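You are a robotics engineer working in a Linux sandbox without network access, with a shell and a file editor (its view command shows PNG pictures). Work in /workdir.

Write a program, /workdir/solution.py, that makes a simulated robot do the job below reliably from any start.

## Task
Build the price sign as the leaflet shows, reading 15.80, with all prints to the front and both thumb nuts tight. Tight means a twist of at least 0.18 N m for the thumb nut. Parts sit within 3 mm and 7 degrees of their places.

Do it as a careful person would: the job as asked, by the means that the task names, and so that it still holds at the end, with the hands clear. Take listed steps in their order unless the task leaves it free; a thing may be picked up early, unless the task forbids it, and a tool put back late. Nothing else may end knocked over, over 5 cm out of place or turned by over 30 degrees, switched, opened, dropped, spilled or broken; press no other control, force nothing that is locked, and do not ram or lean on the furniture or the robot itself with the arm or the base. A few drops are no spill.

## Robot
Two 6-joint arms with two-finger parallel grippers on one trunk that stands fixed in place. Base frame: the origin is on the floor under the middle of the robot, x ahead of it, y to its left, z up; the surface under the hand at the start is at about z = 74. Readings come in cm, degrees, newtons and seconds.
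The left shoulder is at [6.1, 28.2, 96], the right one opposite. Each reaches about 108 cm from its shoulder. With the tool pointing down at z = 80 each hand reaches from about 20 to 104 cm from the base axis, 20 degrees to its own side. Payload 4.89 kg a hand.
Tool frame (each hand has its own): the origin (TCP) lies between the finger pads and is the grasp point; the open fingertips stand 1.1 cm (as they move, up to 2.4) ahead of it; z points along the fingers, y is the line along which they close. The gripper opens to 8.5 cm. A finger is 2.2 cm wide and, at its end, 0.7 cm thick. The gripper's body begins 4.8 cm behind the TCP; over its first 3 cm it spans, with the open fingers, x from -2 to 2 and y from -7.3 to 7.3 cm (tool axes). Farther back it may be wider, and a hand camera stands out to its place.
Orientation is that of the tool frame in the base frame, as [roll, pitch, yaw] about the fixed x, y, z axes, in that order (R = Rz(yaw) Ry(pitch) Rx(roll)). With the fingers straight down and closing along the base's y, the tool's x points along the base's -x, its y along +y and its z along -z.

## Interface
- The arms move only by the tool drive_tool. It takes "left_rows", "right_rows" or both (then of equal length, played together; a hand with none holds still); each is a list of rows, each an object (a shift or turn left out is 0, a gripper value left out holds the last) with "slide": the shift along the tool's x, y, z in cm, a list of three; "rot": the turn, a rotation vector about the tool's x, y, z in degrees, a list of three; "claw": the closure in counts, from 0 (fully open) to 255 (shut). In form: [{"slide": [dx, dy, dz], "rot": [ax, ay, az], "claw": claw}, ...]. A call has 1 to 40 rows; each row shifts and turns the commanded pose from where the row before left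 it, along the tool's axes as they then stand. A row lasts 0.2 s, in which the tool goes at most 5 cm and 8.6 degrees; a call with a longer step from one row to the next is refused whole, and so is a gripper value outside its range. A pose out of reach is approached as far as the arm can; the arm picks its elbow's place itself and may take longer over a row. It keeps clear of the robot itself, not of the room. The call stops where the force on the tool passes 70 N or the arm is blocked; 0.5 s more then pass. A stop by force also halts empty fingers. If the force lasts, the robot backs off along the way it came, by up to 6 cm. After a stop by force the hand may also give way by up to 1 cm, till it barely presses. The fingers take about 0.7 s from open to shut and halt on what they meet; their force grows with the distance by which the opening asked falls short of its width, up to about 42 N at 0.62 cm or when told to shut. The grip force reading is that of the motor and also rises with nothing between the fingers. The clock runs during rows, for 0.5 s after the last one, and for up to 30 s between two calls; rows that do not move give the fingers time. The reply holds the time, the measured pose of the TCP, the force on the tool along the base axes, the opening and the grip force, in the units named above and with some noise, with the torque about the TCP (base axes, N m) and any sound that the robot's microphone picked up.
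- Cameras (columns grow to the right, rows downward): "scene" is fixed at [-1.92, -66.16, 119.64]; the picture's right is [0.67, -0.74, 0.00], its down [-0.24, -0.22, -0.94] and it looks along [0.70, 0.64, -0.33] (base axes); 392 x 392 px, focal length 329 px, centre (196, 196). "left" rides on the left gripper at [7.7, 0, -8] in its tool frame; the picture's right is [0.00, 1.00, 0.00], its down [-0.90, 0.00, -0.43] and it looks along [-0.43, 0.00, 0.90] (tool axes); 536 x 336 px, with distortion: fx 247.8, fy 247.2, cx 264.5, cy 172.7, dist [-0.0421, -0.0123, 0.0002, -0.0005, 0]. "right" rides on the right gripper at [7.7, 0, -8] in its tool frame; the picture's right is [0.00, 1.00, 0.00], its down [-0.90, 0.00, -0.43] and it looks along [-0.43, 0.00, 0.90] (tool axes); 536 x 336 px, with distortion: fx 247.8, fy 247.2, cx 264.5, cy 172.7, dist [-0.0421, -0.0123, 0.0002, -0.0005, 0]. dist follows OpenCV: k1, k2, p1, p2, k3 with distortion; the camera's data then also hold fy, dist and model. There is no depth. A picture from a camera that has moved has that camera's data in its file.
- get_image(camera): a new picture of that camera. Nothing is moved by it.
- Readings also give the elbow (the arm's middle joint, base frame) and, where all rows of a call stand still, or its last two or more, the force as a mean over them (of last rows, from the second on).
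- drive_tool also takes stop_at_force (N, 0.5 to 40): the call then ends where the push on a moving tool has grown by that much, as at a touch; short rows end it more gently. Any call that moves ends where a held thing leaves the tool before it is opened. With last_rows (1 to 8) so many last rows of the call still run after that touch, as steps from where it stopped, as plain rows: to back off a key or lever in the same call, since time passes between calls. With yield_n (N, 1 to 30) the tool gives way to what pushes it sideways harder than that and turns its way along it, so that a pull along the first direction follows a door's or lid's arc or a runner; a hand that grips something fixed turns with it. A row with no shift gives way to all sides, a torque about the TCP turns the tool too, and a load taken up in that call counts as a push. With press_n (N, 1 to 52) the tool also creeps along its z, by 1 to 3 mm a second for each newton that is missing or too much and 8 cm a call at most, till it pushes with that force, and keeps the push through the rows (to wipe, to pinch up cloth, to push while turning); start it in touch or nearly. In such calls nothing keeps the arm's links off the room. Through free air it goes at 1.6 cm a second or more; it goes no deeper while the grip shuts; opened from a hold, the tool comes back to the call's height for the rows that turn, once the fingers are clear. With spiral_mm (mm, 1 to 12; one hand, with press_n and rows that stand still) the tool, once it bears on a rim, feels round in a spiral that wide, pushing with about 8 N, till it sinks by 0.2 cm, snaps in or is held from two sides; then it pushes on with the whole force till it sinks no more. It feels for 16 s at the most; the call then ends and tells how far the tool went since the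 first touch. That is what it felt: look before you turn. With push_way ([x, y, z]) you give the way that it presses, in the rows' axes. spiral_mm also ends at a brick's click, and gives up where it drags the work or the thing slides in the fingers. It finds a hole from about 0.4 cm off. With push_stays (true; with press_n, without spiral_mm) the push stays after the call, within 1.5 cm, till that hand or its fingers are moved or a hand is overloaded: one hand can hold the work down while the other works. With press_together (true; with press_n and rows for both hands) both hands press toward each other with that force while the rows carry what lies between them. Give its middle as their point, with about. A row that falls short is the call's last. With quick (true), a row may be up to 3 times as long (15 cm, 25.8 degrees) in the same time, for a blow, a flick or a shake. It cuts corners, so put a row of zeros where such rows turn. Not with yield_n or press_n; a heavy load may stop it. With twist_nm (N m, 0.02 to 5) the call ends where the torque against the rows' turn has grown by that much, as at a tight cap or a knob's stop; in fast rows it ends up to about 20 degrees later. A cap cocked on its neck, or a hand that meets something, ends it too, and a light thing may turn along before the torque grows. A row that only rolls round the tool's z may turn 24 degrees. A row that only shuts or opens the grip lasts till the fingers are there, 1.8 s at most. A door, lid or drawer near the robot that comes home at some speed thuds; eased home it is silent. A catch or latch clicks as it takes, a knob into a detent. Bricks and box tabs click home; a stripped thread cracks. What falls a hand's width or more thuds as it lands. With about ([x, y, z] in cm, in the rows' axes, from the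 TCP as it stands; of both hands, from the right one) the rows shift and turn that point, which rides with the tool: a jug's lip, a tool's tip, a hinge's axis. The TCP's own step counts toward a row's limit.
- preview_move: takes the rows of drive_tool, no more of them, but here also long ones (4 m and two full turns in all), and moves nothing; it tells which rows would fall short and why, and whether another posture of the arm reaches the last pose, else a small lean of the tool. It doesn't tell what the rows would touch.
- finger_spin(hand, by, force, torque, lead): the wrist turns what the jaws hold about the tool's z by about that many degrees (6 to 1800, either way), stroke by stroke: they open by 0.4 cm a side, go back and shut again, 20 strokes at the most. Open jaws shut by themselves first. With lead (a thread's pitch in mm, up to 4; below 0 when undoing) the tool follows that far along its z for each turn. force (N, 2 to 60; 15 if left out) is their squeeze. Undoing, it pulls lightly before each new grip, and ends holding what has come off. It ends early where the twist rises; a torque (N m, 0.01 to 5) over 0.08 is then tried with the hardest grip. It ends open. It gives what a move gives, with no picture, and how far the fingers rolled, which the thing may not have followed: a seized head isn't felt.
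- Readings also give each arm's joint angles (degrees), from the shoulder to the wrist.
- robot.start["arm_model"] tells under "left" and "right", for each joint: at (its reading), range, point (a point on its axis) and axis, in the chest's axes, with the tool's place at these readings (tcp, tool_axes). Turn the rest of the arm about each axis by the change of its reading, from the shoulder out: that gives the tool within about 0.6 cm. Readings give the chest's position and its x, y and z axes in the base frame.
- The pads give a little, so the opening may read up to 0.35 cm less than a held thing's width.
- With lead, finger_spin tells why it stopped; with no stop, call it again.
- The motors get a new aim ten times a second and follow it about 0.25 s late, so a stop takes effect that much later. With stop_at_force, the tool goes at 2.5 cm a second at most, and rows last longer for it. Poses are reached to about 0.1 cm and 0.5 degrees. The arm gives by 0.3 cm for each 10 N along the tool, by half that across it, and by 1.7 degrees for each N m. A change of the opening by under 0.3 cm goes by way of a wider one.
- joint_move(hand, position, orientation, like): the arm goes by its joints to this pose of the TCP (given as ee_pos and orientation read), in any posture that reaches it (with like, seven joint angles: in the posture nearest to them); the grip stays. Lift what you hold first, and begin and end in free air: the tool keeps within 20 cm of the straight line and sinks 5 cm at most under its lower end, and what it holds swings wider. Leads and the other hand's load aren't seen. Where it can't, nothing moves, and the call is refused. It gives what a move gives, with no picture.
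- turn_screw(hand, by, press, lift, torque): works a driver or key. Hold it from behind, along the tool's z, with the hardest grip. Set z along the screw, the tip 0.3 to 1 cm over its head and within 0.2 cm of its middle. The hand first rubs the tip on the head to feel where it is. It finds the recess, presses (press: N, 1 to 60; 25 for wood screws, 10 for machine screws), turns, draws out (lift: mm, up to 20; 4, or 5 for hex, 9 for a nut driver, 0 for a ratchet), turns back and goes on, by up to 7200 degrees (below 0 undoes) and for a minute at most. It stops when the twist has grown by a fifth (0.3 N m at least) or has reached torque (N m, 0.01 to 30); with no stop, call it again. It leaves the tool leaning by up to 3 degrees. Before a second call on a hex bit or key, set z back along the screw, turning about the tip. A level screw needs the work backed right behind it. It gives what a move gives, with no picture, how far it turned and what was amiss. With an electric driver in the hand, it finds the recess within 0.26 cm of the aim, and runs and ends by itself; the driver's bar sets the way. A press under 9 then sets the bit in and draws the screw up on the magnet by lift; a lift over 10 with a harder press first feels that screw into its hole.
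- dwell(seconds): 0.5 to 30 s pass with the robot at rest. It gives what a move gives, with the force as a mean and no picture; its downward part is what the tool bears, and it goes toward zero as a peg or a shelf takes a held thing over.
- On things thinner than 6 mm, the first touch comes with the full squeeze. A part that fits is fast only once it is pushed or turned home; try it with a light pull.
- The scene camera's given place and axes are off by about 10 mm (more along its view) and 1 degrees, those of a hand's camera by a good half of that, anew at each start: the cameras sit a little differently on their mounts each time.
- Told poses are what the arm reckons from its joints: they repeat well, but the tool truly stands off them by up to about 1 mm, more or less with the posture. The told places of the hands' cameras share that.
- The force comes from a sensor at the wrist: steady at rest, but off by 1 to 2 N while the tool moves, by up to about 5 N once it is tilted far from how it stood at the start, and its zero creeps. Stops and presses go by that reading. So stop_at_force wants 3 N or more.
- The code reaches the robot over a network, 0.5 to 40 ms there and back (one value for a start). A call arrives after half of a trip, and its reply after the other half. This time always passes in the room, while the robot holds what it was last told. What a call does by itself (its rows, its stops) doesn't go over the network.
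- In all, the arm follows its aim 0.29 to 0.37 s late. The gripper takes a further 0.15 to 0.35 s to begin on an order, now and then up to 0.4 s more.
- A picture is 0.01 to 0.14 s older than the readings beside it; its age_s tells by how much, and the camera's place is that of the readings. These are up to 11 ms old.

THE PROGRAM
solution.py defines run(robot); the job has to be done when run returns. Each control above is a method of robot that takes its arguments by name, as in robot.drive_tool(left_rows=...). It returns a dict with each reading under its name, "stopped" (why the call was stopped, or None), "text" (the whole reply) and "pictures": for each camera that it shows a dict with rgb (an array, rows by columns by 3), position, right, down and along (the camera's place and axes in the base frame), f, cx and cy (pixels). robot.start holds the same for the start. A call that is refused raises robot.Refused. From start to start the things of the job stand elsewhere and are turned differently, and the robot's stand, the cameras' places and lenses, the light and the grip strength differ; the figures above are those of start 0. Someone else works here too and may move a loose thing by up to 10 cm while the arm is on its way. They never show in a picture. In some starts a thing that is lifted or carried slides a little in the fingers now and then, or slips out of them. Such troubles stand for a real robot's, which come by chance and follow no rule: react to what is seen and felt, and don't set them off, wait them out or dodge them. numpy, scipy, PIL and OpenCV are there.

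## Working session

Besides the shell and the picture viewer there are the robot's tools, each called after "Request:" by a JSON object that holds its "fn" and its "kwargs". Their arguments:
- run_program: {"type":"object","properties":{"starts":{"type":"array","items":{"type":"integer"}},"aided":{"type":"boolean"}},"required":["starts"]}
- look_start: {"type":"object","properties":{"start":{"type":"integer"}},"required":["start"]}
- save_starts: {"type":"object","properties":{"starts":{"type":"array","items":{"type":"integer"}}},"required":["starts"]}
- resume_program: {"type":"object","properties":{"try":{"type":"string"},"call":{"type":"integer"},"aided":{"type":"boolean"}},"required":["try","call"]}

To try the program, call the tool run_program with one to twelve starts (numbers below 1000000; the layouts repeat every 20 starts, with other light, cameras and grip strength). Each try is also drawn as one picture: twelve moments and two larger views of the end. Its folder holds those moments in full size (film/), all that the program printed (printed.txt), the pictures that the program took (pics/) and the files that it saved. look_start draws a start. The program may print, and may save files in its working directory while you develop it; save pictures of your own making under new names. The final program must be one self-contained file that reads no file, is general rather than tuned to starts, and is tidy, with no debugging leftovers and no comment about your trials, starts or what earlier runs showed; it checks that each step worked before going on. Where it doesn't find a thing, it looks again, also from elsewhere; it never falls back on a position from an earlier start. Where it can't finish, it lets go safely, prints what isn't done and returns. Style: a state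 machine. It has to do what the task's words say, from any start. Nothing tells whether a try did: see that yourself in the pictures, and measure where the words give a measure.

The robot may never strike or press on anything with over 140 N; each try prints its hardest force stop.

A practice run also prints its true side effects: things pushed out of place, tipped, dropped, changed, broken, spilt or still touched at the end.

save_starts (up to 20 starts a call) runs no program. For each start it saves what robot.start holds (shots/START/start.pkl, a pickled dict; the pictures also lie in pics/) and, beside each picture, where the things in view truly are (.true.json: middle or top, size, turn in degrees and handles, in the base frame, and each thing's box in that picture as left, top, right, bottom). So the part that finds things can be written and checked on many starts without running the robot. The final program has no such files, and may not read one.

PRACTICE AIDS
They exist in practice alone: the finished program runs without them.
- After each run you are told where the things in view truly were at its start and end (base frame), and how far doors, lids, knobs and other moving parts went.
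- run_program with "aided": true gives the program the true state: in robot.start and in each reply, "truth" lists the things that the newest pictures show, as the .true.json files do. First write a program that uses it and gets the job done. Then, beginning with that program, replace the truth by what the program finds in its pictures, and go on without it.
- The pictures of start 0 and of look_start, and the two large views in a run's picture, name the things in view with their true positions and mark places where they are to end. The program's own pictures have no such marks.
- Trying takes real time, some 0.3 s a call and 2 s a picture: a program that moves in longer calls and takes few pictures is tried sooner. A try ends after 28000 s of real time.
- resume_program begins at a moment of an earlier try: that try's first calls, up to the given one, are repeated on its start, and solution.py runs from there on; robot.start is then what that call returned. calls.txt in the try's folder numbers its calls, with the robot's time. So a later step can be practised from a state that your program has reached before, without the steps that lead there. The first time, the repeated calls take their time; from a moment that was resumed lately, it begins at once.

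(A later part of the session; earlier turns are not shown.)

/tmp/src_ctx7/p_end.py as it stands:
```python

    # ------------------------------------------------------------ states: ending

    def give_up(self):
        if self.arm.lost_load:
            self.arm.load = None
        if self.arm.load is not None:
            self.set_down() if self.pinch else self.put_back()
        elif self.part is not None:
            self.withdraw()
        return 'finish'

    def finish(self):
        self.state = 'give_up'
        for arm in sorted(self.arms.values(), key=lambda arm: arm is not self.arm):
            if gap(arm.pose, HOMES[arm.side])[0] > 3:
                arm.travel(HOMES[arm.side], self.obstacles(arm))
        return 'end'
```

```bash
cd /workdir && cat src/m_job.py
```

```text
# ---------------------------------------------------------------- the job

class Handling:
    """How a kind of part is handled. grip: height of the grasp point over its foot; width: its size between
    the fingers; seat: height of its place over the table. Over that place, it first meets the sign at entry,
    and has gone in once it is below slack. beside: the way to a bare spot as high as the place."""

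    def __init__(self, grip, width, seat, entry, slack, beside=None):
        self.grip, self.width, self.seat, self.entry, self.slack, self.beside = grip, width, seat, entry, slack, beside
        self.hover = max(entry, PLATE + TILE_HEIGHT - seat) + SAG + 1.7


HANDLING = {'tile': Handling(7.0, 0.8, PLATE, 1.2, 0.6, (0, 2.2)), 'post': Handling(14.5, 2.0, PLATE, 2.8, 1.8, (0, 3)),
            'bar': Handling(2.6, 1.8, 8.8, 11.2, 3.0), 'board': Handling(7.2, 0.4, 10.2, 9.8, 3.0),
            'rail': Handling(2.55, 2.4, 17.6, 2.4, 1.0), 'nut': Handling(2.7, 2.56, 18.8, 1.2, 0.85, (3, 0)),
            'star': Handling(8.0, 0.4, 18.8, 1.4, 0.65, (3.5, 0))}
STEPS = [(name, x) for name, x in POCKETS.items()] + \
        [('post', -POST_X), ('post', POST_X), ('bar', 0), ('board', 0), ('rail', 0),
         ('nut', -POST_X), ('nut', POST_X), ('star', 0)]
HOMES = {'left': planar(31, 38, 112, 0) @ DOWN, 'right': planar(33, -48, 112, 0) @ DOWN}
SURVEY = {'left': ((43, 29, 12), (72, 29, 0), (56, 6, 12)), 'right': ((43, -33, 12), (72, -31, 0), (71, -6, 0))}
NUDGES = ((0, 0.14), (0, -0.14), (0.17, 0), (-0.17, 0))
PROBED_TO = {'bar': 0.25, 'board': 0.25, 'rail': 1.6}
POSE_DOUBT = spread(0.03, 0.03, 0.03, 0.06, 0.06, 0.06)
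MOUNT_DOUBT = spread(0.6, 0.6, 0.6, 1.5, 1.5, 1.5)
LEEWAY = {'star': 0.2}
GROOVED = ('bar', 'board')
SLOT_STEPS = step_grid((1.5, 31), STILL, STILL, STILL, STILL, STILL)
SEAT_STEPS = step_grid(STILL, STILL, (1.4, 15), (6, 7), (4, 5), STILL)
MOST_SETBACKS = 12
MOST_PINCHES = 12
MOST_DOUBTS = 4
MOST_OFFERS = 5
MEETING_SPOTS, MEETING_HEIGHT = [(x, y) for x in (48, 56, 64) for y in (-10, 0, 10)], TABLE_HEIGHT + 27
HELD_STEPS = step_grid((0.6, 7), (0.4, 5), (0.3, 3), (8, 5), STILL, (3, 5))
NUT_TWIST = 0.26
OVERTRAVEL = 0.8


class Grip:
    """A way to hold a part: the arm, the tool's pose in the part's frame, and the turn of the part in its seat."""

    def __init__(self, arm, flip, lean, height, seat_yaw):
        self.arm, self.seat_yaw, self.key = arm, seat_yaw, (arm.side, flip, lean, seat_yaw)
        self.hold = planar(0, 0, height, flip) @ turn('y', lean) @ DOWN
        self.room, self.score = -99.0, -99.0


class Job:
    """A state machine: each state is a method that returns the name of the next."""

    def __init__(self, robot):
        self.robot, self.scene = robot, Scene()
        self.arms = {side: Arm(robot, side) for side in ('left', 'right')}
        self.state, self.arm = 'survey', self.arms['right']
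        self.floor = TABLE_HEIGHT + 26
        self.base, self.calibrated, self.overview, self.rounds = None, False, [], 0
        self.unread, self.lost, self.resume = [], None, None
        self.doubts, self.unconfirmed = 0, []
        self.step, self.setbacks, self.failed_grips = 0, 0, []
        self.part, self.grip, self.side_view = None, None, None
        self.leads, self.false_leads, self.oriented = [], [], False
        self.pinch, self.pinched, self.giver, self.offers = None, [], None, 0

    def advance(self):
        try:
            self.state = getattr(self, self.state)()
        except (Trouble, self.robot.Refused, ValueError) as trouble:
            if isinstance(trouble, ValueError): note('VALUEERROR', __import__('traceback').format_exc())
            self.state = self.setback(trouble)

    def setback(self, trouble):
        """The state in which to go on after something went wrong."""
        self.count(trouble)
        if self.state in ('give_up', 'finish'):
            return 'end'
        if self.setbacks > MOST_SETBACKS:
            return 'give_up'
        if self.giver is not None and self.arm.load is not None:
            return 'part_hands'
        if self.arm.lost_load:
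            return 'recover'
        if self.arm.load is not None:
            return 'set_down' if self.pinch else 'put_back'
        return 'withdraw' if self.part else 'search' if self.lost else 'read' if self.unread else 'survey'

    def count(self, trouble):
        say(f'{self.state}: {trouble}')
        note('SETBACK', self.state, trouble)
        self.setbacks += 1

    # ------------------------------------------------------------ helpers

    @property
    def how(self):
        return HANDLING[self.part.kind]

    def obstacles(self, arm, *skip):
        idle = [Body([box('unknown', (-5, 10.5), both(16), (-40, 2.5))], home)
                for side, home in HOMES.items() if side != arm.side]
        bodies = self.scene.things + self.scene.walls() + (self.scene.hand or idle)
        return Obstacles([body for body in bodies if body not in skip], self.floor)

    def other(self, arm):
        return self.arms['left' if arm.side == 'right' else 'right']

    def use(self, arm):
        """Send the other arm home and go on with this one."""
        if self.arm is not arm:
            self.go_home(self.arm)
        self.arm = arm

    def go_home(self, arm):
        if gap(arm.pose, HOMES[arm.side])[0] > 3:
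            arm.travel(HOMES[arm.side], self.obstacles(arm))

    def stand_up(self):
        """Raise the empty hand, and bring it upright if it leans far."""
        arm = self.arm
        arm.slide(shift(z=np.clip(TABLE_HEIGHT + 32 - arm.aim[2, 3], 0, 8)) @ arm.aim, 1.5, stop_at_force=30)
        if lean_of(arm.aim) > 35:
            x, y, z = arm.aim[:3, 3]
            arm.travel(planar(np.clip(x, 42, 65), np.clip(y, -35, 35), max(z, TABLE_HEIGHT + 30), 0) @ DOWN,
                       self.obstacles(arm))

    def peek(self, target, yaw, distances, leans, turns=(0,)):
        """A picture of the target from the first viewpoint that the arm can get to; None if there is none."""
        arm, obstacles = self.arm, self.obstacles(self.arm)
        inward = -np.sign(HOMES[arm.side][1, 3])
        choices = [(i + 1.5 * j + abs(more) / 15 + aside / 5, distance, lean, more, aside)
                   for i, distance in enumerate(distances) for j, lean in enumerate(leans)
                   for more in turns for aside in (0, 5, 10)]
        for _, distance, lean, more, aside in sorted(choices):
            path = arm.route(shift(y=inward * aside) @ arm.facing(target, yaw + more, distance, lean), obstacles)
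            if path is not None:
                arm.follow(path)
                arm.insist(arm.stopped in (None, FELL_SHORT))
                return arm.look()
        return None

    def study(self, *viewpoints):
        view = self.peek(*viewpoints)
        if view is None:
            raise Trouble(f'the {self.arm.side} arm has no free way to a viewpoint')
        return view

    def wide_views(self, spot):
        views = [self.peek((spot[0] + dx, spot[1] + dy, TABLE_HEIGHT), yaw, (38, 43, 34, 49, 54), (lean, lean - 12),
                           (0, 20, -20)) for dx, dy, yaw, lean in ((-3, -9, -10, 0), (3, 9, 10, 15))]
        return [v for v in views if v is not None]

    def look_over(self):
        """Pictures of the whole table from both hands; each round takes them from elsewhere."""
        back, yaw = ((0, 0), (5, 20), (3, -20))[self.rounds % 3]
        self.rounds, self.overview = self.rounds + 1, []
        for side, spots in SURVEY.items():
            self.use(self.arms[side])
            arm, views = self.arm, []
            for x, y, lean in spots:
                path = arm.route(planar(x - back, y, 109, yaw) @ turn('y', lean) @ DOWN, self.obstacles(arm))
                if path is not None:
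                    arm.follow(path)
                    arm.insist(arm.stopped in (None, FELL_SHORT))
                views.append(arm.look())
            if not arm.camera.balanced:
                arm.camera.balance(views, PALETTE[TABLE] / table_colour(views))
            self.overview += views

    def seek(self, thing, then):
        if thing is self.part and (thing.astray or thing.kind not in PATCHES):
            thing.astray = True
            raise Trouble(f'the {thing.name} is not where it was')
        self.count(f'the {thing.name} is not where it was')
        self.lost, self.resume = thing, then
        return 'search' if self.setbacks <= MOST_SETBACKS else 'give_up'

    def seat(self, yaw, dx=0.0, dy=0.0):
        return self.base.pose @ planar(STEPS[self.step][1] + dx, dy, self.how.seat, yaw)

    def over(self, place, height):
        """The tool's pose that has the held part at that height over a place."""
        return shift(z=height) @ place @ inv(self.arm.load.pose)

    def lower(self, place, entry, clear=0.0):
        """Feel the held part down to a place, slowly from over the entry on, or from the height clear if that is more;
        gives the height at which it stops. Between the posts it stops just short, for a push would spread them."""
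        arm, foot, height = self.arm, self.arm.load.pose[:3, 3], max(entry + SAG, clear)
        start = self.over(place, height)
        if start[2, 3] > arm.aim[2, 3]:
            arm.rise(start[2, 3] - arm.aim[2, 3], 0.7)
        if arm.slide(start, 1.0, stop_at_force=8):
            arm.settle(start, foot, 0.05)
            level, kind = shift(z=-height) @ arm.aim, self.part.kind
            probed = kind in PROBED_TO and place[2, 3] > TABLE_HEIGHT + RACK_RIM
            if not probed or (arm.probe(shift(z=PROBED_TO[kind]) @ level) and kind not in GROOVED):
                arm.feel(shift(z=-OVERTRAVEL) @ level)
        note('stopped', str(arm.stopped)[:20], arm.force, arm.torque, brief(inv(place) @ arm.pose @ arm.load.pose))
        return apply(arm.pose, foot)[2] - place[2, 3]

    def gauge(self, height):
        """Touch the held part, which stopped at that height, down beside its place to learn how far it has slid
        in the fingers."""
        (dx, dy), entry = self.how.beside, self.how.entry
        spot = self.seat(self.grip.seat_yaw, -dx if STEPS[self.step][1] > 0 else dx, dy)
        slid = self.lower(spot, entry, height + entry + 0.3)
        note('SLID', slid)
        if slid > 3.9:
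            raise Trouble(f'the {self.part.name} meets something on its way down')
        self.arm.load.pose = self.arm.load.pose @ shift(z=-slid)
        return slid

    def let_go(self, pose, carrier):
        """Open the fingers, at first only so far that they catch the part if it rocks, and rise.
        The star may tip in its pocket, so they close in on it once more without a squeeze."""
        part, arm, width = self.part, self.arm, self.arm.held_width
        part.pose, part.carrier, arm.load = pose, carrier, None
        self.scene.things.append(part)
        for play in (0.35, 0.15, 0.5) if part.kind == 'star' else (0.35,):
            arm.open(width + play, wait=4)
        arm.open(width + (PINCH_GAP if self.pinch else 1.4))
        if self.pinch or lean_of(arm.pose) > 30:
            arm.back_off(6.0)
        elif part.kind != 'nut' or carrier is not self.base:
            arm.rise(part.height - self.how.grip + 5.0)

    def grips(self, arm):
        """The ways for the arm to hold the part, best first."""
        part, how, options = self.part, self.how, []
        now, later = self.obstacles(arm, part), self.obstacles(arm, part, *self.scene.hand)
        seat_yaws = {'post': (180 * (STEPS[self.step][1] > 0),), 'bar': (0, 180), 'rail': (0, 180), 'nut': (0, 180)}

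        def ease(T, obstacles, rise, wanted):
            there = arm.reach(T)
            if there is None or arm.reach(shift(z=rise) @ T) is None:
                return -99.0, -99.0
            joints = there[0]
            room = arm.room([T], obstacles, joints, opening=how.width + 1.4)[0]
            return room, min(room, wanted) - 0.002 * abs(joints[5]) - 0.01 * max(0, 60 - joints[2])

        flips = (180, 0, 90, 270, 45, 135, 225, 315) if part.kind == 'nut' else (180, 0)
        leans = (0,) if part.kind in ('bar', 'rail', 'nut') else (0, -8, 8, -15, 15, -22, 22)
        for flip, lean, yaw in product(flips, leans, seat_yaws.get(part.kind, (0,))):
            grip = Grip(arm, flip, lean, how.grip, yaw - flip * (part.kind == 'nut'))
            here, first = ease(part.pose @ grip.hold, now, 8, 1.8)
            there, second = ease(self.seat(grip.seat_yaw) @ grip.hold, later, how.hover + 2, 1.0)
            grip.room = min(here, there)
            grip.score = first + second - 0.03 * abs(lean) - 1.5 * self.failed_grips.count(grip.key)
            options.append(grip)
        return sorted(options, key=lambda grip: -grip.score)

    def best_arm(self):
        def fitness(arm):
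            across = max(0.0, -np.sign(HOMES[arm.side][1, 3]) * self.part.pose[1, 3])
            return self.grips(arm)[0].score - 0.04 * across + 0.1 * (arm is self.arm)

        return max(self.arms.values(), key=fitness)

    def near_seat(self, reach):
        return np.linalg.norm(self.part.pose[:2, 3] - self.seat(0)[:2, 3]) < reach

    # ------------------------------------------------------------ states: getting to know the table

    def survey(self):
        scene = self.scene
        self.look_over()
        scene.front_edge, scene.left_edge = table_edges(self.overview)
        if self.calibrated:
            return 'inventory'
        scene.things = []
        for kind in ('base', 'leaflet'):
            scene.discover(kind, scene.map(self.overview), 0.8)
        if not scene.every('base'):
            raise Trouble('the base was not found')
        self.base = scene.every('base')[0]
        Fit(self.overview, {self.base: ON_TABLE}, mount=MOUNT_DOUBT / 2)
        scene.discover('post rack', scene.map(self.overview), 0.8)
        note('edge', scene.front_edge, scene.left_edge, *[f'{t.kind[:5]} {max(m[0] for m in t.matches):.2f}' for t in scene.things if not t.carrier])
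        return 'calibrate'

    def calibrate(self):
        """Learn how each camera sits on its hand, from close pictures of the base."""
        scene, base, views = self.scene, self.base, []
        self.floor = TABLE_HEIGHT + (10 if scene.every('post rack') and scene.every('leaflet') else 20)
        for arm in sorted(self.arms.values(), key=lambda arm: arm is not self.arm):
            self.use(arm)
            for yaw, lean in ((-80, 15), (0, -12), (0, 25), (80, 15)):
                views.append(self.peek(apply(base.pose, (0, 0, 2)), yaw, (24, 28, 32, 37), (lean, lean - 10)))
        views = [v for v in views if v is not None]
        mounts = [arm.camera.mount for arm in self.arms.values()]
        Fit(views, {base: ON_TABLE}, scene.around(base), mount=MOUNT_DOUBT, reaches=(16, 10, 6, 3), spacing=7)
        note('label', *[label_shown(views, T) for T in (base.pose, base.pose @ turn('z', 180))])
        base.pose = max((base.pose, base.pose @ turn('z', 180)), key=lambda pose: label_shown(views, pose))
< truncated lines 295-301 >
... = mount
            raise Trouble('the close pictures of the base do not agree')
        self.calibrated = True
        return 'inventory'

    def inventory(self):
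        scene = self.scene
        scene.things, strictness = [self.base], max(0.7, 1 - 0.1 * self.setbacks)
        scene.discover('leaflet', scene.map(self.overview))
        area = scene.map(self.overview)
        for kind in scene.missing():
            scene.discover(kind, area, strictness)
        note('found', scene.missing(), *[f'{t.kind[:5]} {max(m[0] for m in t.matches):.2f}' for t in scene.things[1:] if not t.carrier])
        check(self, 'inventory')
        if set(scene.missing()) - ({'leaflet'} if self.setbacks > 1 else set()):
            raise Trouble('not found: ' + ', '.join(scene.missing()))
        self.floor = TABLE_HEIGHT
        self.unread = [t for kind in ('tile rack', 'star rack', 'board rack') for t in scene.every(kind)]
        return 'read'

    def read(self):
        """Read the prints in one rack, which also tells which side is the front."""
        scene, rack = self.scene, self.unread[0]
        self.use(self.arms['left' if rack.pose[1, 3] > 0 else 'right'])
        yaw = yaw_of(rack.pose) + 90 + (0, 12, -12)[self.setbacks % 3]
        view = self.study(apply(rack.pose, (0, 0, 4)), yaw, (24, 28), (-22, -12, 0), (0, 15, -15, 30, -30))
        support = scene.refine(rack, [view], 1.6)
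        if support < SURE:
            return self.seek(rack, 'read')
        parts = scene.riders(rack)
        names = [read_front(view, part) for part in parts]
        note('read', rack.kind, support, names)
        if not any(names):
            scene.move(rack, rack.pose @ turn('z', 180))
        if not all(names):
            raise Trouble(f'the prints in the {rack.name} were not read')
        for part, name in zip(parts, names):
            part.label(name)
            part.print = print_on(view, part)
        self.unread.pop(0)
        absent = {name for name, _ in STEPS} - {t.name for t in scene.things}
        if absent and not self.unread:
            self.unread = scene.every('tile rack')
            raise Trouble('no tile reads ' + ', '.join(sorted(absent)))
        if self.unread:
            return 'read'
        self.setbacks = 0
        return 'choose'

    def search(self):
        """Find a thing that has been moved: from above its old place, else from all over the table."""
        scene, thing = self.scene, self.lost
        x, y = thing.pose[:2, 3]
        yaws = (0,) if thing.kind == 'nut' else yaw_of(thing.pose) + np.arange(-75, 76, 3)
        views = self.wide_views((x, y))
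        found = bool(views) and scene.locate(thing, Map(views, (x - 32, x + 32), (y - 32, y + 32)), yaws, 0.9, 13.0)
        note('search', thing.kind, found, [(round(m[0], 2), brief(m[2])[[0, 1, 5]]) for m in thing.matches], error(self, thing))
        if not found and self.arm.load is None:
            self.look_over()
            found = scene.locate(thing, scene.map(self.overview), yaws, 0.85)
        if not found:
            self.resume = 'read' if self.unread else 'choose'
            if thing is self.part:
                thing.astray, self.lost = True, None
            raise Trouble(f'the {thing.name} was not found')
        if self.resume == 'choose' and self.part and self.setbacks > 1:
            self.part.astray |= np.linalg.norm(thing.pose[:2, 3] - (x, y)) < 1
        self.lost = None
        return self.resume

    # ------------------------------------------------------------ states: one part after the other

    def choose(self):
        if self.step == len(STEPS):
            return 'finish'
        if self.lost is not None:
            return 'search'
        name, x = STEPS[self.step]
        if self.part is None:
            spot = apply(self.base.pose, (x, 0, 0))
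            waiting = [t for t in self.scene.things if t.name == name and not t.placed]
            self.part = min(waiting, key=lambda t: np.linalg.norm(t.pose[:3, 3] - spot))
        if self.giver is not None:
            return 'hand_over'
        if self.part.astray:
            return 'recover'
        self.use(self.best_arm())
        return 'find'

    def find(self):
        """Look at the part from the side."""
        part = self.part
        yaw = 0 if part.root.kind == 'nut' else wrap(yaw_of(part.root.pose) + 90, 180)
        self.side_view = self.study(apply(part.pose, (0, 0, 0.6 * part.height)), yaw, (20, 24, 28, 34), (0, -10),
                                    (0, 25, -25, 50, -50))
        support = self.scene.refine(part.root, [self.side_view], 1.2)
        note('found', self.arm.side, support, error(self, part))
        return 'approach' if support > SURE else self.seek(part.root, 'choose')

    def approach(self):
        """Bring the open fingers over the part, and measure it from there."""
        scene, part, arm, how = self.scene, self.part, self.arm, self.how
        arm.open(how.width + 2.4)
        rise = part.height - how.grip + (7.5 if part.kind in ('bar', 'rail') else 4.0)
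        for self.grip in self.grips(arm)[:6]:
            path = arm.route(shift(z=rise) @ part.pose @ self.grip.hold, self.obstacles(arm))
            if path is not None and self.grip.room > 0.1:
                break
            self.failed_grips.append(self.grip.key)
        else:
            part.astray |= self.setbacks > 1
            raise Trouble(f'the {arm.side} hand has no free way to the {part.name}')
        arm.insist(arm.follow(path))
        view = arm.look()
        check(self, 'above')
        body, views = scene.whole(part.root), [self.side_view, view]
        fit = Fit(views, {body: spread(1, 1, 0.05, 0.1, 0.1, 3)}, scene.around(part.root), slip=POSE_DOUBT,
                  reaches=(5, 3, 2.5))
        supports = [fit.support(body, v) for v in views]
        if (supports[1] if part.astray else min(supports)) < 0.35:
            note('above', *supports)
            return self.seek(part.root, 'choose')
        told = view.tool @ inv(view.slip) @ inv(view.tool) @ body.pose
        scene.move(part.root, planar(*told[:3, 3], yaw_of(told)))
        note('above', self.grip.key, self.grip.room, *supports, error(self, part))
        if part.carrier not in (None, self.base):
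            scene.align(views, part.carrier)
            support, miss = scene.measure(part, views, SLOT_STEPS, spread(0.5, 0.03, 0.03, 0.1, 0.1, 0.3))
            note('own', support, brief(miss))
            if support < 0.3 and self.setbacks:
                part.astray = True
                return self.seek(part, 'choose')
            if abs(miss[0, 3]) > 0.25 and part.kind != 'post':
                part.pose = part.pose @ shift(miss[0, 3])
        if part.kind == 'nut' and part.carrier is self.base:
            return 'tighten'
        angle = groove_turn(views, part) if part.kind == 'post' else 0
        if angle:
            part.pose = part.pose @ turn('z', angle)
            self.count('the groove of the post faces another way')
            return 'approach' if self.setbacks <= MOST_SETBACKS else 'give_up'
        return 'grasp'

    def grasp(self):
        part, arm, how = self.part, self.arm, self.how
        goal = planar(*part.pose[:3, 3], yaw_of(part.pose)) @ self.grip.hold
        arm.open(how.width + 1.4)
        arm.insist(arm.slide(shift(z=1.5) @ goal, 1.0, stop_at_force=8) and arm.feel(goal, 8, 0.3))
        arm.settle(goal, within=0.08)
        arm.shut()
        if not how.width - 0.3 < arm.opening < how.width + 0.3:
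            raise Trouble(f'the fingers did not close on the {part.name}')
        note('gripped', arm.opening, arm.squeeze, arm.force)
        if part.home is None and not part.astray:
            part.home = part.carrier, inv(part.root.pose) @ part.pose if part.carrier else part.pose
        part.astray = False
        self.scene.things.remove(part)
        arm.load = Body(part.solids, frame((inv(arm.pose) @ part.pose)[:3, 3] * (1, 0, 1), self.grip.hold[:3, :3].T))
        arm.held_width = how.width
        if self.giver is not None:
            return 'part_hands'
        depth = how.entry + 1.5 if self.near_seat(1.5) else 4.0 if part.kind == 'post' else 3.0
        arm.insist(arm.slide(shift(z=depth) @ arm.aim, 0.5, stop_at_force=12))
        look(self, 'lifted')
        return 'carry'

    def carry(self):
        """Bring the part over its place and see that the base is still there; a broad part would hide it."""
        arm, obstacles = self.arm, self.obstacles(self.arm)
        near = np.sign(apply(inv(self.base.pose), arm.chain.points[0])[1])
        for aside in (7 * near, -7 * near, 0) if self.part.kind in ('bar', 'rail') else (0,):
            path = arm.route(self.over(self.seat(self.grip.seat_yaw, 0, aside), self.how.hover), obstacles)
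            if path is not None:
                break
        else:
            raise Trouble(f'the {arm.side} arm has no free way to the sign')
        arm.insist(arm.follow(path))
        found = self.scene.confirm(self.base, arm.look())
        check(self, 'carried')
        note('base', float(found), error(self, self.base))
        if not found:
            return self.seek(self.base, 'carry')
        if aside:
            arm.insist(arm.slide(self.over(self.seat(self.grip.seat_yaw), self.how.hover), 2.0))
        return 'insert'

    def insert(self):
        """Feel the part down into its place. If it stops early, see whether it only hangs lower in the fingers;
        if one end caught on a post, move it away from that; else try a little to each side."""
        part, how, arm = self.part, self.how, self.arm
        nudges, dx, dy, free = list(NUDGES), 0.0, 0.0, arm.torque
        for _ in range(7):
            place = self.seat(self.grip.seat_yaw, dx, dy)
            height = self.lower(place, how.entry)
            if height > how.slack and how.beside and height - self.gauge(height) < how.slack:
                height = self.lower(place, how.entry)
            look(self, 'inserted')
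            if height < 0.15 - OVERTRAVEL:
                raise Trouble(f'nothing bears the {part.name}')
            if height < how.slack:
                self.let_go(self.seat(self.grip.seat_yaw), self.base)
                return 'tighten' if part.kind == 'nut' else 'verify'
            tipping = (arm.torque - free) @ self.base.pose[:3, 1]
            note('tipping', tipping)
            if part.kind in GROOVED and abs(tipping) > 0.7 * TOUCH_TORQUE:
                dx += 0.14 * np.sign(tipping)
            elif nudges:
                dx, dy = nudges.pop(0)
            else:
                break
        raise Trouble(f'the {part.name} does not go in')

    def tighten(self):
        """Spin the nut down, then make sure by a slow turn that it holds the twist."""
        arm, how = self.arm, self.how
        goal = shift(z=0.5) @ self.part.pose @ self.grip.hold
        arm.open(how.width + 1.4)
        arm.insist(arm.feel(goal, 12, 0.3))
        arm.settle(goal, within=0.06)
        for calls in range(7):
            arm.read(self.robot.finger_spin(hand=arm.side, by=1800, force=15, torque=0.35, lead=1.0))
            arm.aim = arm.pose
            note('spin', arm.text.split('\n')[-3:], brief(arm.pose))
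            if arm.stopped or calls > 1:
                arm.shut()
                if arm.opening < how.width - 0.5:
                    raise Trouble('the nut is not on its stud')
                before = heading(arm.pose)
                arm.follow(between(arm.aim, arm.aim @ turn('z', 30), 30), twist_nm=NUT_TWIST)
                tight = 'torque grew' in (arm.stopped or '')
                note('check', arm.opening, str(arm.stopped)[:150], before - heading(arm.pose))
                arm.open(how.width + 1.4)
                if tight:
                    arm.rise(4.0)
                    return 'verify'
        raise Trouble('the nut does not get tight')

    def verify(self):
        """Measure from above and from the side how the part sits in the sign."""
        scene, part = self.scene, self.part
        views, yaw = [self.arm.look()], wrap(yaw_of(self.base.pose) + 90, 180)
        views.append(self.peek(apply(part.pose, (0, 0, 0.5 * part.height)), yaw, (24, 28, 33), (-22, -10),
                               (0, 20, -20, 40, -40)))
        views = [v for v in views if v is not None]
        check(self, 'verify')
        scene.align(views, self.base)
        share, miss = scene.measure(part, views, SEAT_STEPS, spread(0.15, 0.1, 0.5, 2, 1.5, 1))
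        middle = np.array([0, 0, part.height / 2])
        offset = np.abs(apply(miss, middle) - middle).max()
        leans = [scene.post_lean(post, views) for post in scene.every('post') if part.kind in GROOVED]
        angle = gap(miss, np.eye(4))[1] + (part.kind == 'post' and groove_turn(views, part) or 0)
        note('verify', share, brief(miss), np.array(leans), error(self, part))
        if share < 0.35 or offset > LEEWAY.get(part.kind, 0.25) or angle > 6 or np.abs(leans).max(initial=0) > 0.2:
            note('VERIFY FAILED')
            self.doubts += 1
            if self.doubts <= MOST_DOUBTS:
                part.astray = share < 0.35 or offset > 1.0
                part.pose = part.pose @ miss if part.astray else self.seat(self.grip.seat_yaw, 0.8 * sum(leans))
                raise Trouble(f'the {part.name} does not sit right')
            self.unconfirmed.append(part.name)
        part.placed, self.part = True, None
        self.step, self.setbacks, self.doubts = self.step + 1, 0, 0
        self.failed_grips, self.false_leads, self.pinched = [], [], []
        return 'choose'

    # ------------------------------------------------------------ states: putting things right

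    def withdraw(self):
        """Open the empty fingers and rise, to begin the step anew."""
        arm = self.arm
        if self.grip is not None:
            self.failed_grips.append(self.grip.key)
        arm.open(max(arm.opening + 0.6, self.how.width + 1.4))
        self.stand_up()
        return 'choose'

    def put_back(self):
        """Set the part down, so that it can be measured and taken afresh."""
        scene, part, arm = self.scene, self.part, self.arm
        if self.setbacks > 2:
            self.failed_grips.append(self.grip.key)
        arm.rise(np.clip(TABLE_HEIGHT + 36 - arm.aim[2, 3], 0, 3), 0.7)
        if part.kind == 'post' or part.home is None:
            carrier, place = None, scene.free_places(part, shift(z=TABLE_HEIGHT), arm.pose @ arm.load.pose)[0]
        else:
            carrier, place = part.home
        hover = self.how.hover if part.kind == 'tile' else 5.5
        arm.travel(self.over(place if carrier is None else carrier.pose @ place, hover), self.obstacles(arm))
        if carrier is not None:
            scene.confirm(carrier, arm.look())
            place = carrier.pose @ place
        self.lower(place, 0.0 if carrier is None else RACK_RIM - RACK_FLOOR)
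        self.let_go(place, carrier)
        return 'choose'
```

```bash
cd /workdir && cat src/n_rescue.py src/p_end.py
```

```text
    # ------------------------------------------------------------ states: a part that has fallen

    def recover(self):
        """Look from high up for a part that has slipped out or is not where it should be."""
        scene, arm, part, how = self.scene, self.arm, self.part, self.how
        if arm.load is not None:
            part.pose, arm.load = arm.pose @ arm.load.pose, None
        if part in scene.things:
            scene.things.remove(part)
        part.carrier, part.astray, self.pinch, self.grip = None, True, None, None
        self.floor = TABLE_HEIGHT + max(12, how.seat + how.entry + part.height + 2)
        arm.slide(shift(z=np.clip(self.floor + 4 - arm.aim[2, 3], 0.5, 10)) @ arm.aim, 1.5, stop_at_force=30)
        arm.open(8.5)
        near = part.middle
        searches = [self.wide_views(near)]
        if self.false_leads:
            self.look_over()
            searches.append(self.overview)
        leads = [lead for views in searches if views for lead in Silhouette(part, views, scene).candidates(near)]
        note('leads', *[np.r_[spot, merit] for spot, merit in leads])

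        def promise(lead):
            spot, merit = lead
            followed = sum(np.linalg.norm(spot - old) < 4 for old in self.false_leads)
            return merit - 0.005 * np.linalg.norm(spot[:2] - near[:2]) - 0.15 * followed

        self.leads = [spot for spot, _ in sorted(leads, key=promise, reverse=True)[:2]] + [near]
        return 'examine'

    def examine(self):
        """Follow the next lead, and measure from close by how the part lies."""
        scene, part = self.scene, self.part
        if not self.leads:
            raise Trouble(f'the {part.name} was not found')
        spot, size = self.leads.pop(0), np.ptp(bounds(part.solids), axis=0).max()
        if abs(spot[1]) > 14:
            self.use(self.arms['left' if spot[1] > 0 else 'right'])
        self.floor = max(TABLE_HEIGHT + 10, spot[2] + min(size / 2, spot[2] - TABLE_HEIGHT) + 3)
        self.arm.open(8.5)
        distances = max(20, 1.2 * size) + np.array([0, 4, 9, 15])
        views = [self.peek(spot, yaw, distances, (0, 12), (0, 25, -25, 50, -50)) for yaw in (-100, 0, 100)]
        views = [v for v in views if v is not None]
        pose, merit = Silhouette(part, views, scene).trace(spot) if len(views) > 1 else (None, 0.0)
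        note('merit', len(views), merit)
        if merit < LEAST_MERIT - 0.01 * len(self.false_leads):
            self.false_leads.append(spot)
            return 'examine'
        part.pose = pose
        if part.kind == 'bar' and tilt_of(pose) > 90:
            part.pose = pose @ shift(z=1.4) @ turn('x', 180)
        if part.kind == 'post' and tilt_of(pose) < 10:
            part.pose = pose @ turn('z', groove_turn(views, part) or 0)
        oriented = part.kind not in PRINTED or orient(part, views)
        if not oriented and abs(pose[2, 1]) < 0.8:
            fronts = [self.peek(part.middle, heading(pose) + more, distances + 4, (-22, -12, 0), (0, 20, -20, 40, -40))
                      for more in (90, -90)]
            oriented = orient(part, [v for v in fronts if v is not None])
        scene.things.append(part)
        self.floor, self.side_view, self.oriented = TABLE_HEIGHT, views[len(views) // 2], oriented
        traced(self, oriented)
        if part.kind == 'nut' and tilt_of(pose) < 10 and self.near_seat(0.4):
            part.pose, part.carrier, part.astray = self.seat(0), self.base, False
            return 'choose'
        if oriented and tilt_of(part.pose) < 4 and len(self.failed_grips) < 4:
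            part.pose = planar(*part.pose[:3, 3], yaw_of(part.pose))
            arm = self.best_arm()
            if self.grips(arm)[0].room > 0.3:
                self.use(arm)
                return 'approach'
        return 'rescue'

    def fits_sign(self, arm, pinch):
        """Whether the arm can put the board or the star in its place while it holds it that way."""
        tool = self.seat(0) @ pinch.hold
        if self.part.kind in RESTS or not self.oriented or pinch.width > 1 or lean_of(tool) > 50:
            return False
        there = arm.reach(tool)
        if there is None or arm.reach(shift(z=self.how.hover + 2) @ tool) is None:
            return False
        return arm.room([tool], self.obstacles(arm, self.part), there[0], opening=pinch.opening)[0] > 0.5

    def ranked_pinches(self):
        """The pinches of the part, each with an arm, best first."""
        part, options = self.part, []
        others = [t for t in self.scene.things if t is not part] + self.scene.walls()
        for pinch, arm in product(pinches(part, others)[:200], self.arms.values()):
            tool = part.pose @ pinch.hold
            tried = sum(gap(tool, old)[0] < 1.5 and gap(tool, old)[1] < 40 for old in self.pinched)
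            across = max(0.0, -np.sign(HOMES[arm.side][1, 3]) * tool[1, 3])
            worth = pinch.merit - 0.4 * tried - 0.01 * across + 0.05 * (arm is self.arm)
            if part.kind not in RESTS:
                worth += 1.2 if self.fits_sign(arm, pinch) else 1.0 * leaves_room(part, pinch)
            options.append((worth, pinch, arm))
        return [option[1:] for option in sorted(options, key=lambda option: -option[0])]

    def reach_pinch(self):
        """Bring a hand to just short of the best pinch that it has a free way to; gives that pinch, or None."""
        others, tries = self.scene.shapes(self.part), {arm: 0 for arm in self.arms.values()}
        for pinch, arm in self.ranked_pinches():
            tool = self.part.pose @ pinch.hold
            if tries[arm] > 12 or not arm.can_pinch(tool, pinch.opening, others, -0.05):
                continue
            tries[arm] += 1
            self.use(arm)
            arm.open(pinch.opening)
            path = arm.route(tool @ shift(z=-6), self.obstacles(arm), (tool, shift(z=6) @ tool))
            if path is not None:
                self.pinched.append(tool)
                arm.insist(arm.follow(path))
                return pinch
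        return None

    def rescue(self):
        """Pinch the part as it lies, and lift it."""
        part = self.part
        if len(self.pinched) >= MOST_PINCHES:
            return 'give_up'
        pinch = self.reach_pinch()
        if pinch is None:
            return 'drag'
        arm, tool = self.arm, part.pose @ pinch.hold
        direct = self.fits_sign(arm, pinch)
        note('pinch', arm.side, pinch.width, pinch.merit, 'lean', lean_of(tool), lean_of(pinch.rest @ pinch.hold), 'rest', tilt_of(pinch.rest), pinch.drop)
        arm.insist(arm.slide(tool @ shift(z=-2), 1.0, stop_at_force=8))
        arm.settle(tool @ shift(z=-2), within=0.06)
        if not arm.feel(arm.aim @ shift(z=2)):
            arm.insist(gap(arm.pose, tool)[0] < 0.5)
            arm.back_off(finger_tip(pinch.width) - finger_tip(pinch.opening) + 0.03)
        arm.shut()
        note('pinched', arm.opening, arm.squeeze, arm.force, brief(inv(tool) @ arm.pose))
        if abs(arm.opening - pinch.width) > 0.4 + 0.05 * pinch.width:
            raise Trouble(f'the fingers did not close on the {part.name}')
        self.scene.things.remove(part)
        self.pinch, arm.held_width = pinch, pinch.width
        arm.load = Body(part.solids, frame((inv(arm.pose) @ part.pose)[:3, 3], pinch.hold[:3, :3].T))
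        arm.load.pose[1, 3] = inv(pinch.hold)[1, 3]
        arm.insist(arm.slide(shift(z=5) @ arm.aim, 0.5, stop_at_force=15))
        look(self, 'lifted')
        if direct:
            self.pinch, self.grip, part.astray = None, Grip(arm, 0, 0, 0, 0), False
            return 'carry'
        self.offers = 0
        return 'set_down' if part.kind in RESTS or not leaves_room(part, pinch) else 'offer'

    def resting_places(self):
        """The free places for the pinched part, best first. Where it is to lie, the next pinch has to be in reach."""
        part, rest, others = self.part, self.pinch.rest, self.scene.shapes(self.part)
        places = self.scene.free_places(part, rest, self.arm.pose @ self.arm.load.pose, self.pinched[:-1])
        options = list(product(sequels(part, rest) if tilt_of(rest) > 80 else (), self.arms.values()))

        def hindered(place):
            return sum(not arm.can_pinch(place @ pinch.hold, pinch.opening, others, 0.5) for pinch, arm in options)

        return sorted(places, key=lambda place: max(hindered(place), len(options) / 2))

    def set_down(self):
        """Bring the pinched part to its rest at a free place."""
        scene, part, arm, pinch = self.scene, self.part, self.arm, self.pinch
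        obstacles = self.obstacles(arm)
        for place in self.resting_places():
            goal = self.over(place, pinch.drop)
            there, clear = arm.reach(goal), goal @ shift(z=-6)
            if there is not None and arm.room([shift(z=2.5) @ goal], obstacles, there[0])[0] > 0.3:
                path = arm.route(shift(z=4.5) @ goal, obstacles, (goal, clear, shift(z=8) @ clear))
                if path is not None:
                    break
        else:
            raise Trouble(f'the {arm.side} arm has no free way to a free place')
        arm.insist(arm.follow(path))
        if arm.slide(shift(z=1.5) @ goal, 0.5, stop_at_force=8):
            arm.settle(shift(z=1.5) @ goal, within=0.2)
            arm.feel(shift(z=-1.5 - 0.6 * (pinch.drop == 0)) @ arm.aim, 5.0)
        note('set', str(arm.stopped)[:20], arm.force, brief(inv(place) @ arm.pose @ arm.load.pose))
        look(self, 'set')
        self.let_go(place, None)
        self.stand_up()
        scene.things.remove(part)
        self.pinch, self.leads, self.failed_grips = None, [part.middle], []
        return 'examine'

    def drag(self):
        """Press a fingertip on a part that the fingers can't get round, and draw it to where there is more room."""
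        scene, part = self.scene, self.part
        for (tool, way), arm in product(drags(part, scene.shapes(part))[:40], (self.arm, self.other(self.arm))):
            if arm.reach(tool) is not None and arm.reach(way @ tool) is not None:
                self.use(arm)
                arm.shut()
                path = arm.route(shift(z=6) @ tool, self.obstacles(arm), (tool, way @ tool))
                if path is not None:
                    break
        else:
            raise Trouble(f'no hand has a free way to the {part.name}')
        self.pinched.append(tool)
        note('drag', arm.side, brief(tool), way[:2, 3])
        arm.insist(arm.follow(path))
        if arm.slide(shift(z=1.0) @ tool, 0.5, stop_at_force=8) and not arm.feel(shift(z=-0.5) @ tool, 4.0):
            arm.drive(rows_through(arm.aim, line(arm.aim, way @ arm.aim, 0.4))[0], press_n=5, yield_n=10)
            arm.aim = arm.pose
            part.pose = way @ part.pose
        self.stand_up()
        scene.things.remove(part)
        self.leads = [part.middle]
        return 'examine'

    # ------------------------------------------------------------ states: from one hand to the other

    def offer(self):
        """Hold the board or the star, which can't stand by itself, upright in the air for the other hand."""
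        scene, part, arm = self.scene, self.part, self.arm
        taker, options = self.other(arm), []
        for (x, y), yaw in product(MEETING_SPOTS, range(0, 360, 15)):
            place = planar(x, y, MEETING_HEIGHT, yaw)
            joints = arm.posture(self.over(place, 0))
            if joints is not None and taker.reach(planar(x, y, MEETING_HEIGHT + 16, 0) @ DOWN) is not None:
                strain = abs(joints[4] - 90) + 0.5 * abs(joints[2] - 105) + 0.1 * abs(joints[5] - arm.joints[5])
                options.append((strain + 0.3 * max(0, abs(joints[3] - 90) - 60), place))
        arm.slide(shift(z=max(0.0, MEETING_HEIGHT - arm.aim[2, 3])) @ arm.aim, 2.0, stop_at_force=15)
        for _, place in sorted(options, key=lambda option: option[0])[:15]:
            goal = self.over(place, 0)
            path = arm.route(goal, self.obstacles(arm), [goal @ shift(z=-8)])
            if path is not None:
                break
        else:
            raise Trouble(f'the {arm.side} arm has no free way to the other hand')
        note('offer', brief(place), lean_of(goal))
        arm.insist(arm.follow(path))
        arm.settle(goal, within=0.2)
        scene.things.append(part)
        scene.hand = pieces([Body(hand_solids(arm.opening), arm.pose)])
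        self.giver, self.arm = arm, taker
        return 'hand_over'

    def hand_over(self):
        """See with the free hand's camera how the other hand holds the part; take it if it is upright."""
        scene, part, giver = self.scene, self.part, self.giver
        giver.read(self.robot.dwell(seconds=0.5))
        part.pose, self.offers = giver.pose @ giver.load.pose, self.offers + 1
        if giver.lost_load or self.offers > MOST_OFFERS:
            self.end_offer()
            return 'recover' if giver.lost_load else 'set_down'
        self.arm.open(8.5)
        far = heading(part.pose) + (90 if part.pose[:3, 1] @ giver.pose[:3, 2] < 0 else -90)
        views = [self.peek(part.middle, far + more, (22, 26, 30), (-22, -12, 0), (0, 15, -15)) for more in (-40, 40, 0)]
        views = [v for v in views if v is not None]
        share, miss = scene.measure(part, views, HELD_STEPS, spread(0.5, 0.3, 0.3, 4, 2, 3))
        note('offered', len(views), share, brief(miss))
        if share < 0.35:
            raise Trouble(f'the {part.name} was not seen in the {giver.side} hand')
        part.pose = part.pose @ miss
        self.oriented = self.oriented or orient(part, views)
        giver.load.pose = inv(giver.pose) @ part.pose
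        traced(self, self.oriented)
        if not self.oriented:
            raise Trouble(f'the print of the {part.name} was not seen')
        if tilt_of(part.pose) > 3:
            self.end_offer()
            return 'offer'
        part.pose, self.side_view = planar(*part.pose[:3, 3], yaw_of(part.pose)), views[-1]
        return 'approach'

    def end_offer(self):
        """Go on with the hand that holds the part."""
        self.use(self.giver)
        self.scene.things.remove(self.part)
        self.giver, self.scene.hand = None, []

    def part_hands(self):
        """Both hands hold the part: the first lets go and leaves."""
        arm, giver = self.arm, self.giver
        giver.load = None
        giver.open(self.pinch.opening)
        giver.slide(giver.aim @ shift(z=-7), 1.0, stop_at_force=30)
        arm.slide(shift(z=4) @ arm.aim, 1.0, stop_at_force=12)
        self.scene.hand = pieces([Body(hand_solids(arm.opening), arm.pose),
                                  Body(arm.load.solids, arm.pose @ arm.load.pose)])
        self.go_home(giver)
        self.giver, self.pinch, self.scene.hand = None, None, []
        return 'carry'

    # ------------------------------------------------------------ states: ending

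    def give_up(self):
        """Set down what a hand still holds, and let go."""
        if self.giver is not None:
            self.end_offer() if self.arm.load is None else self.part_hands()
        if self.arm.lost_load:
            self.arm.load = None
        if self.arm.load is not None:
            self.set_down() if self.pinch else self.put_back()
        elif self.part is not None:
            self.withdraw()
        return 'finish'

    def finish(self):
        self.use(self.other(self.arm))
        self.go_home(self.arm)
        return 'end'

    def report(self):
        undone = [name for name, _ in STEPS[self.step:]]
        if undone:
            say('Not done; still to be fitted:', ', '.join(undone))
        if self.unconfirmed:
            say('Fitted, but not seen to sit right:', ', '.join(self.unconfirmed))
        if not undone and not self.unconfirmed:
            say('The sign is built, and both nuts are tight.')
```

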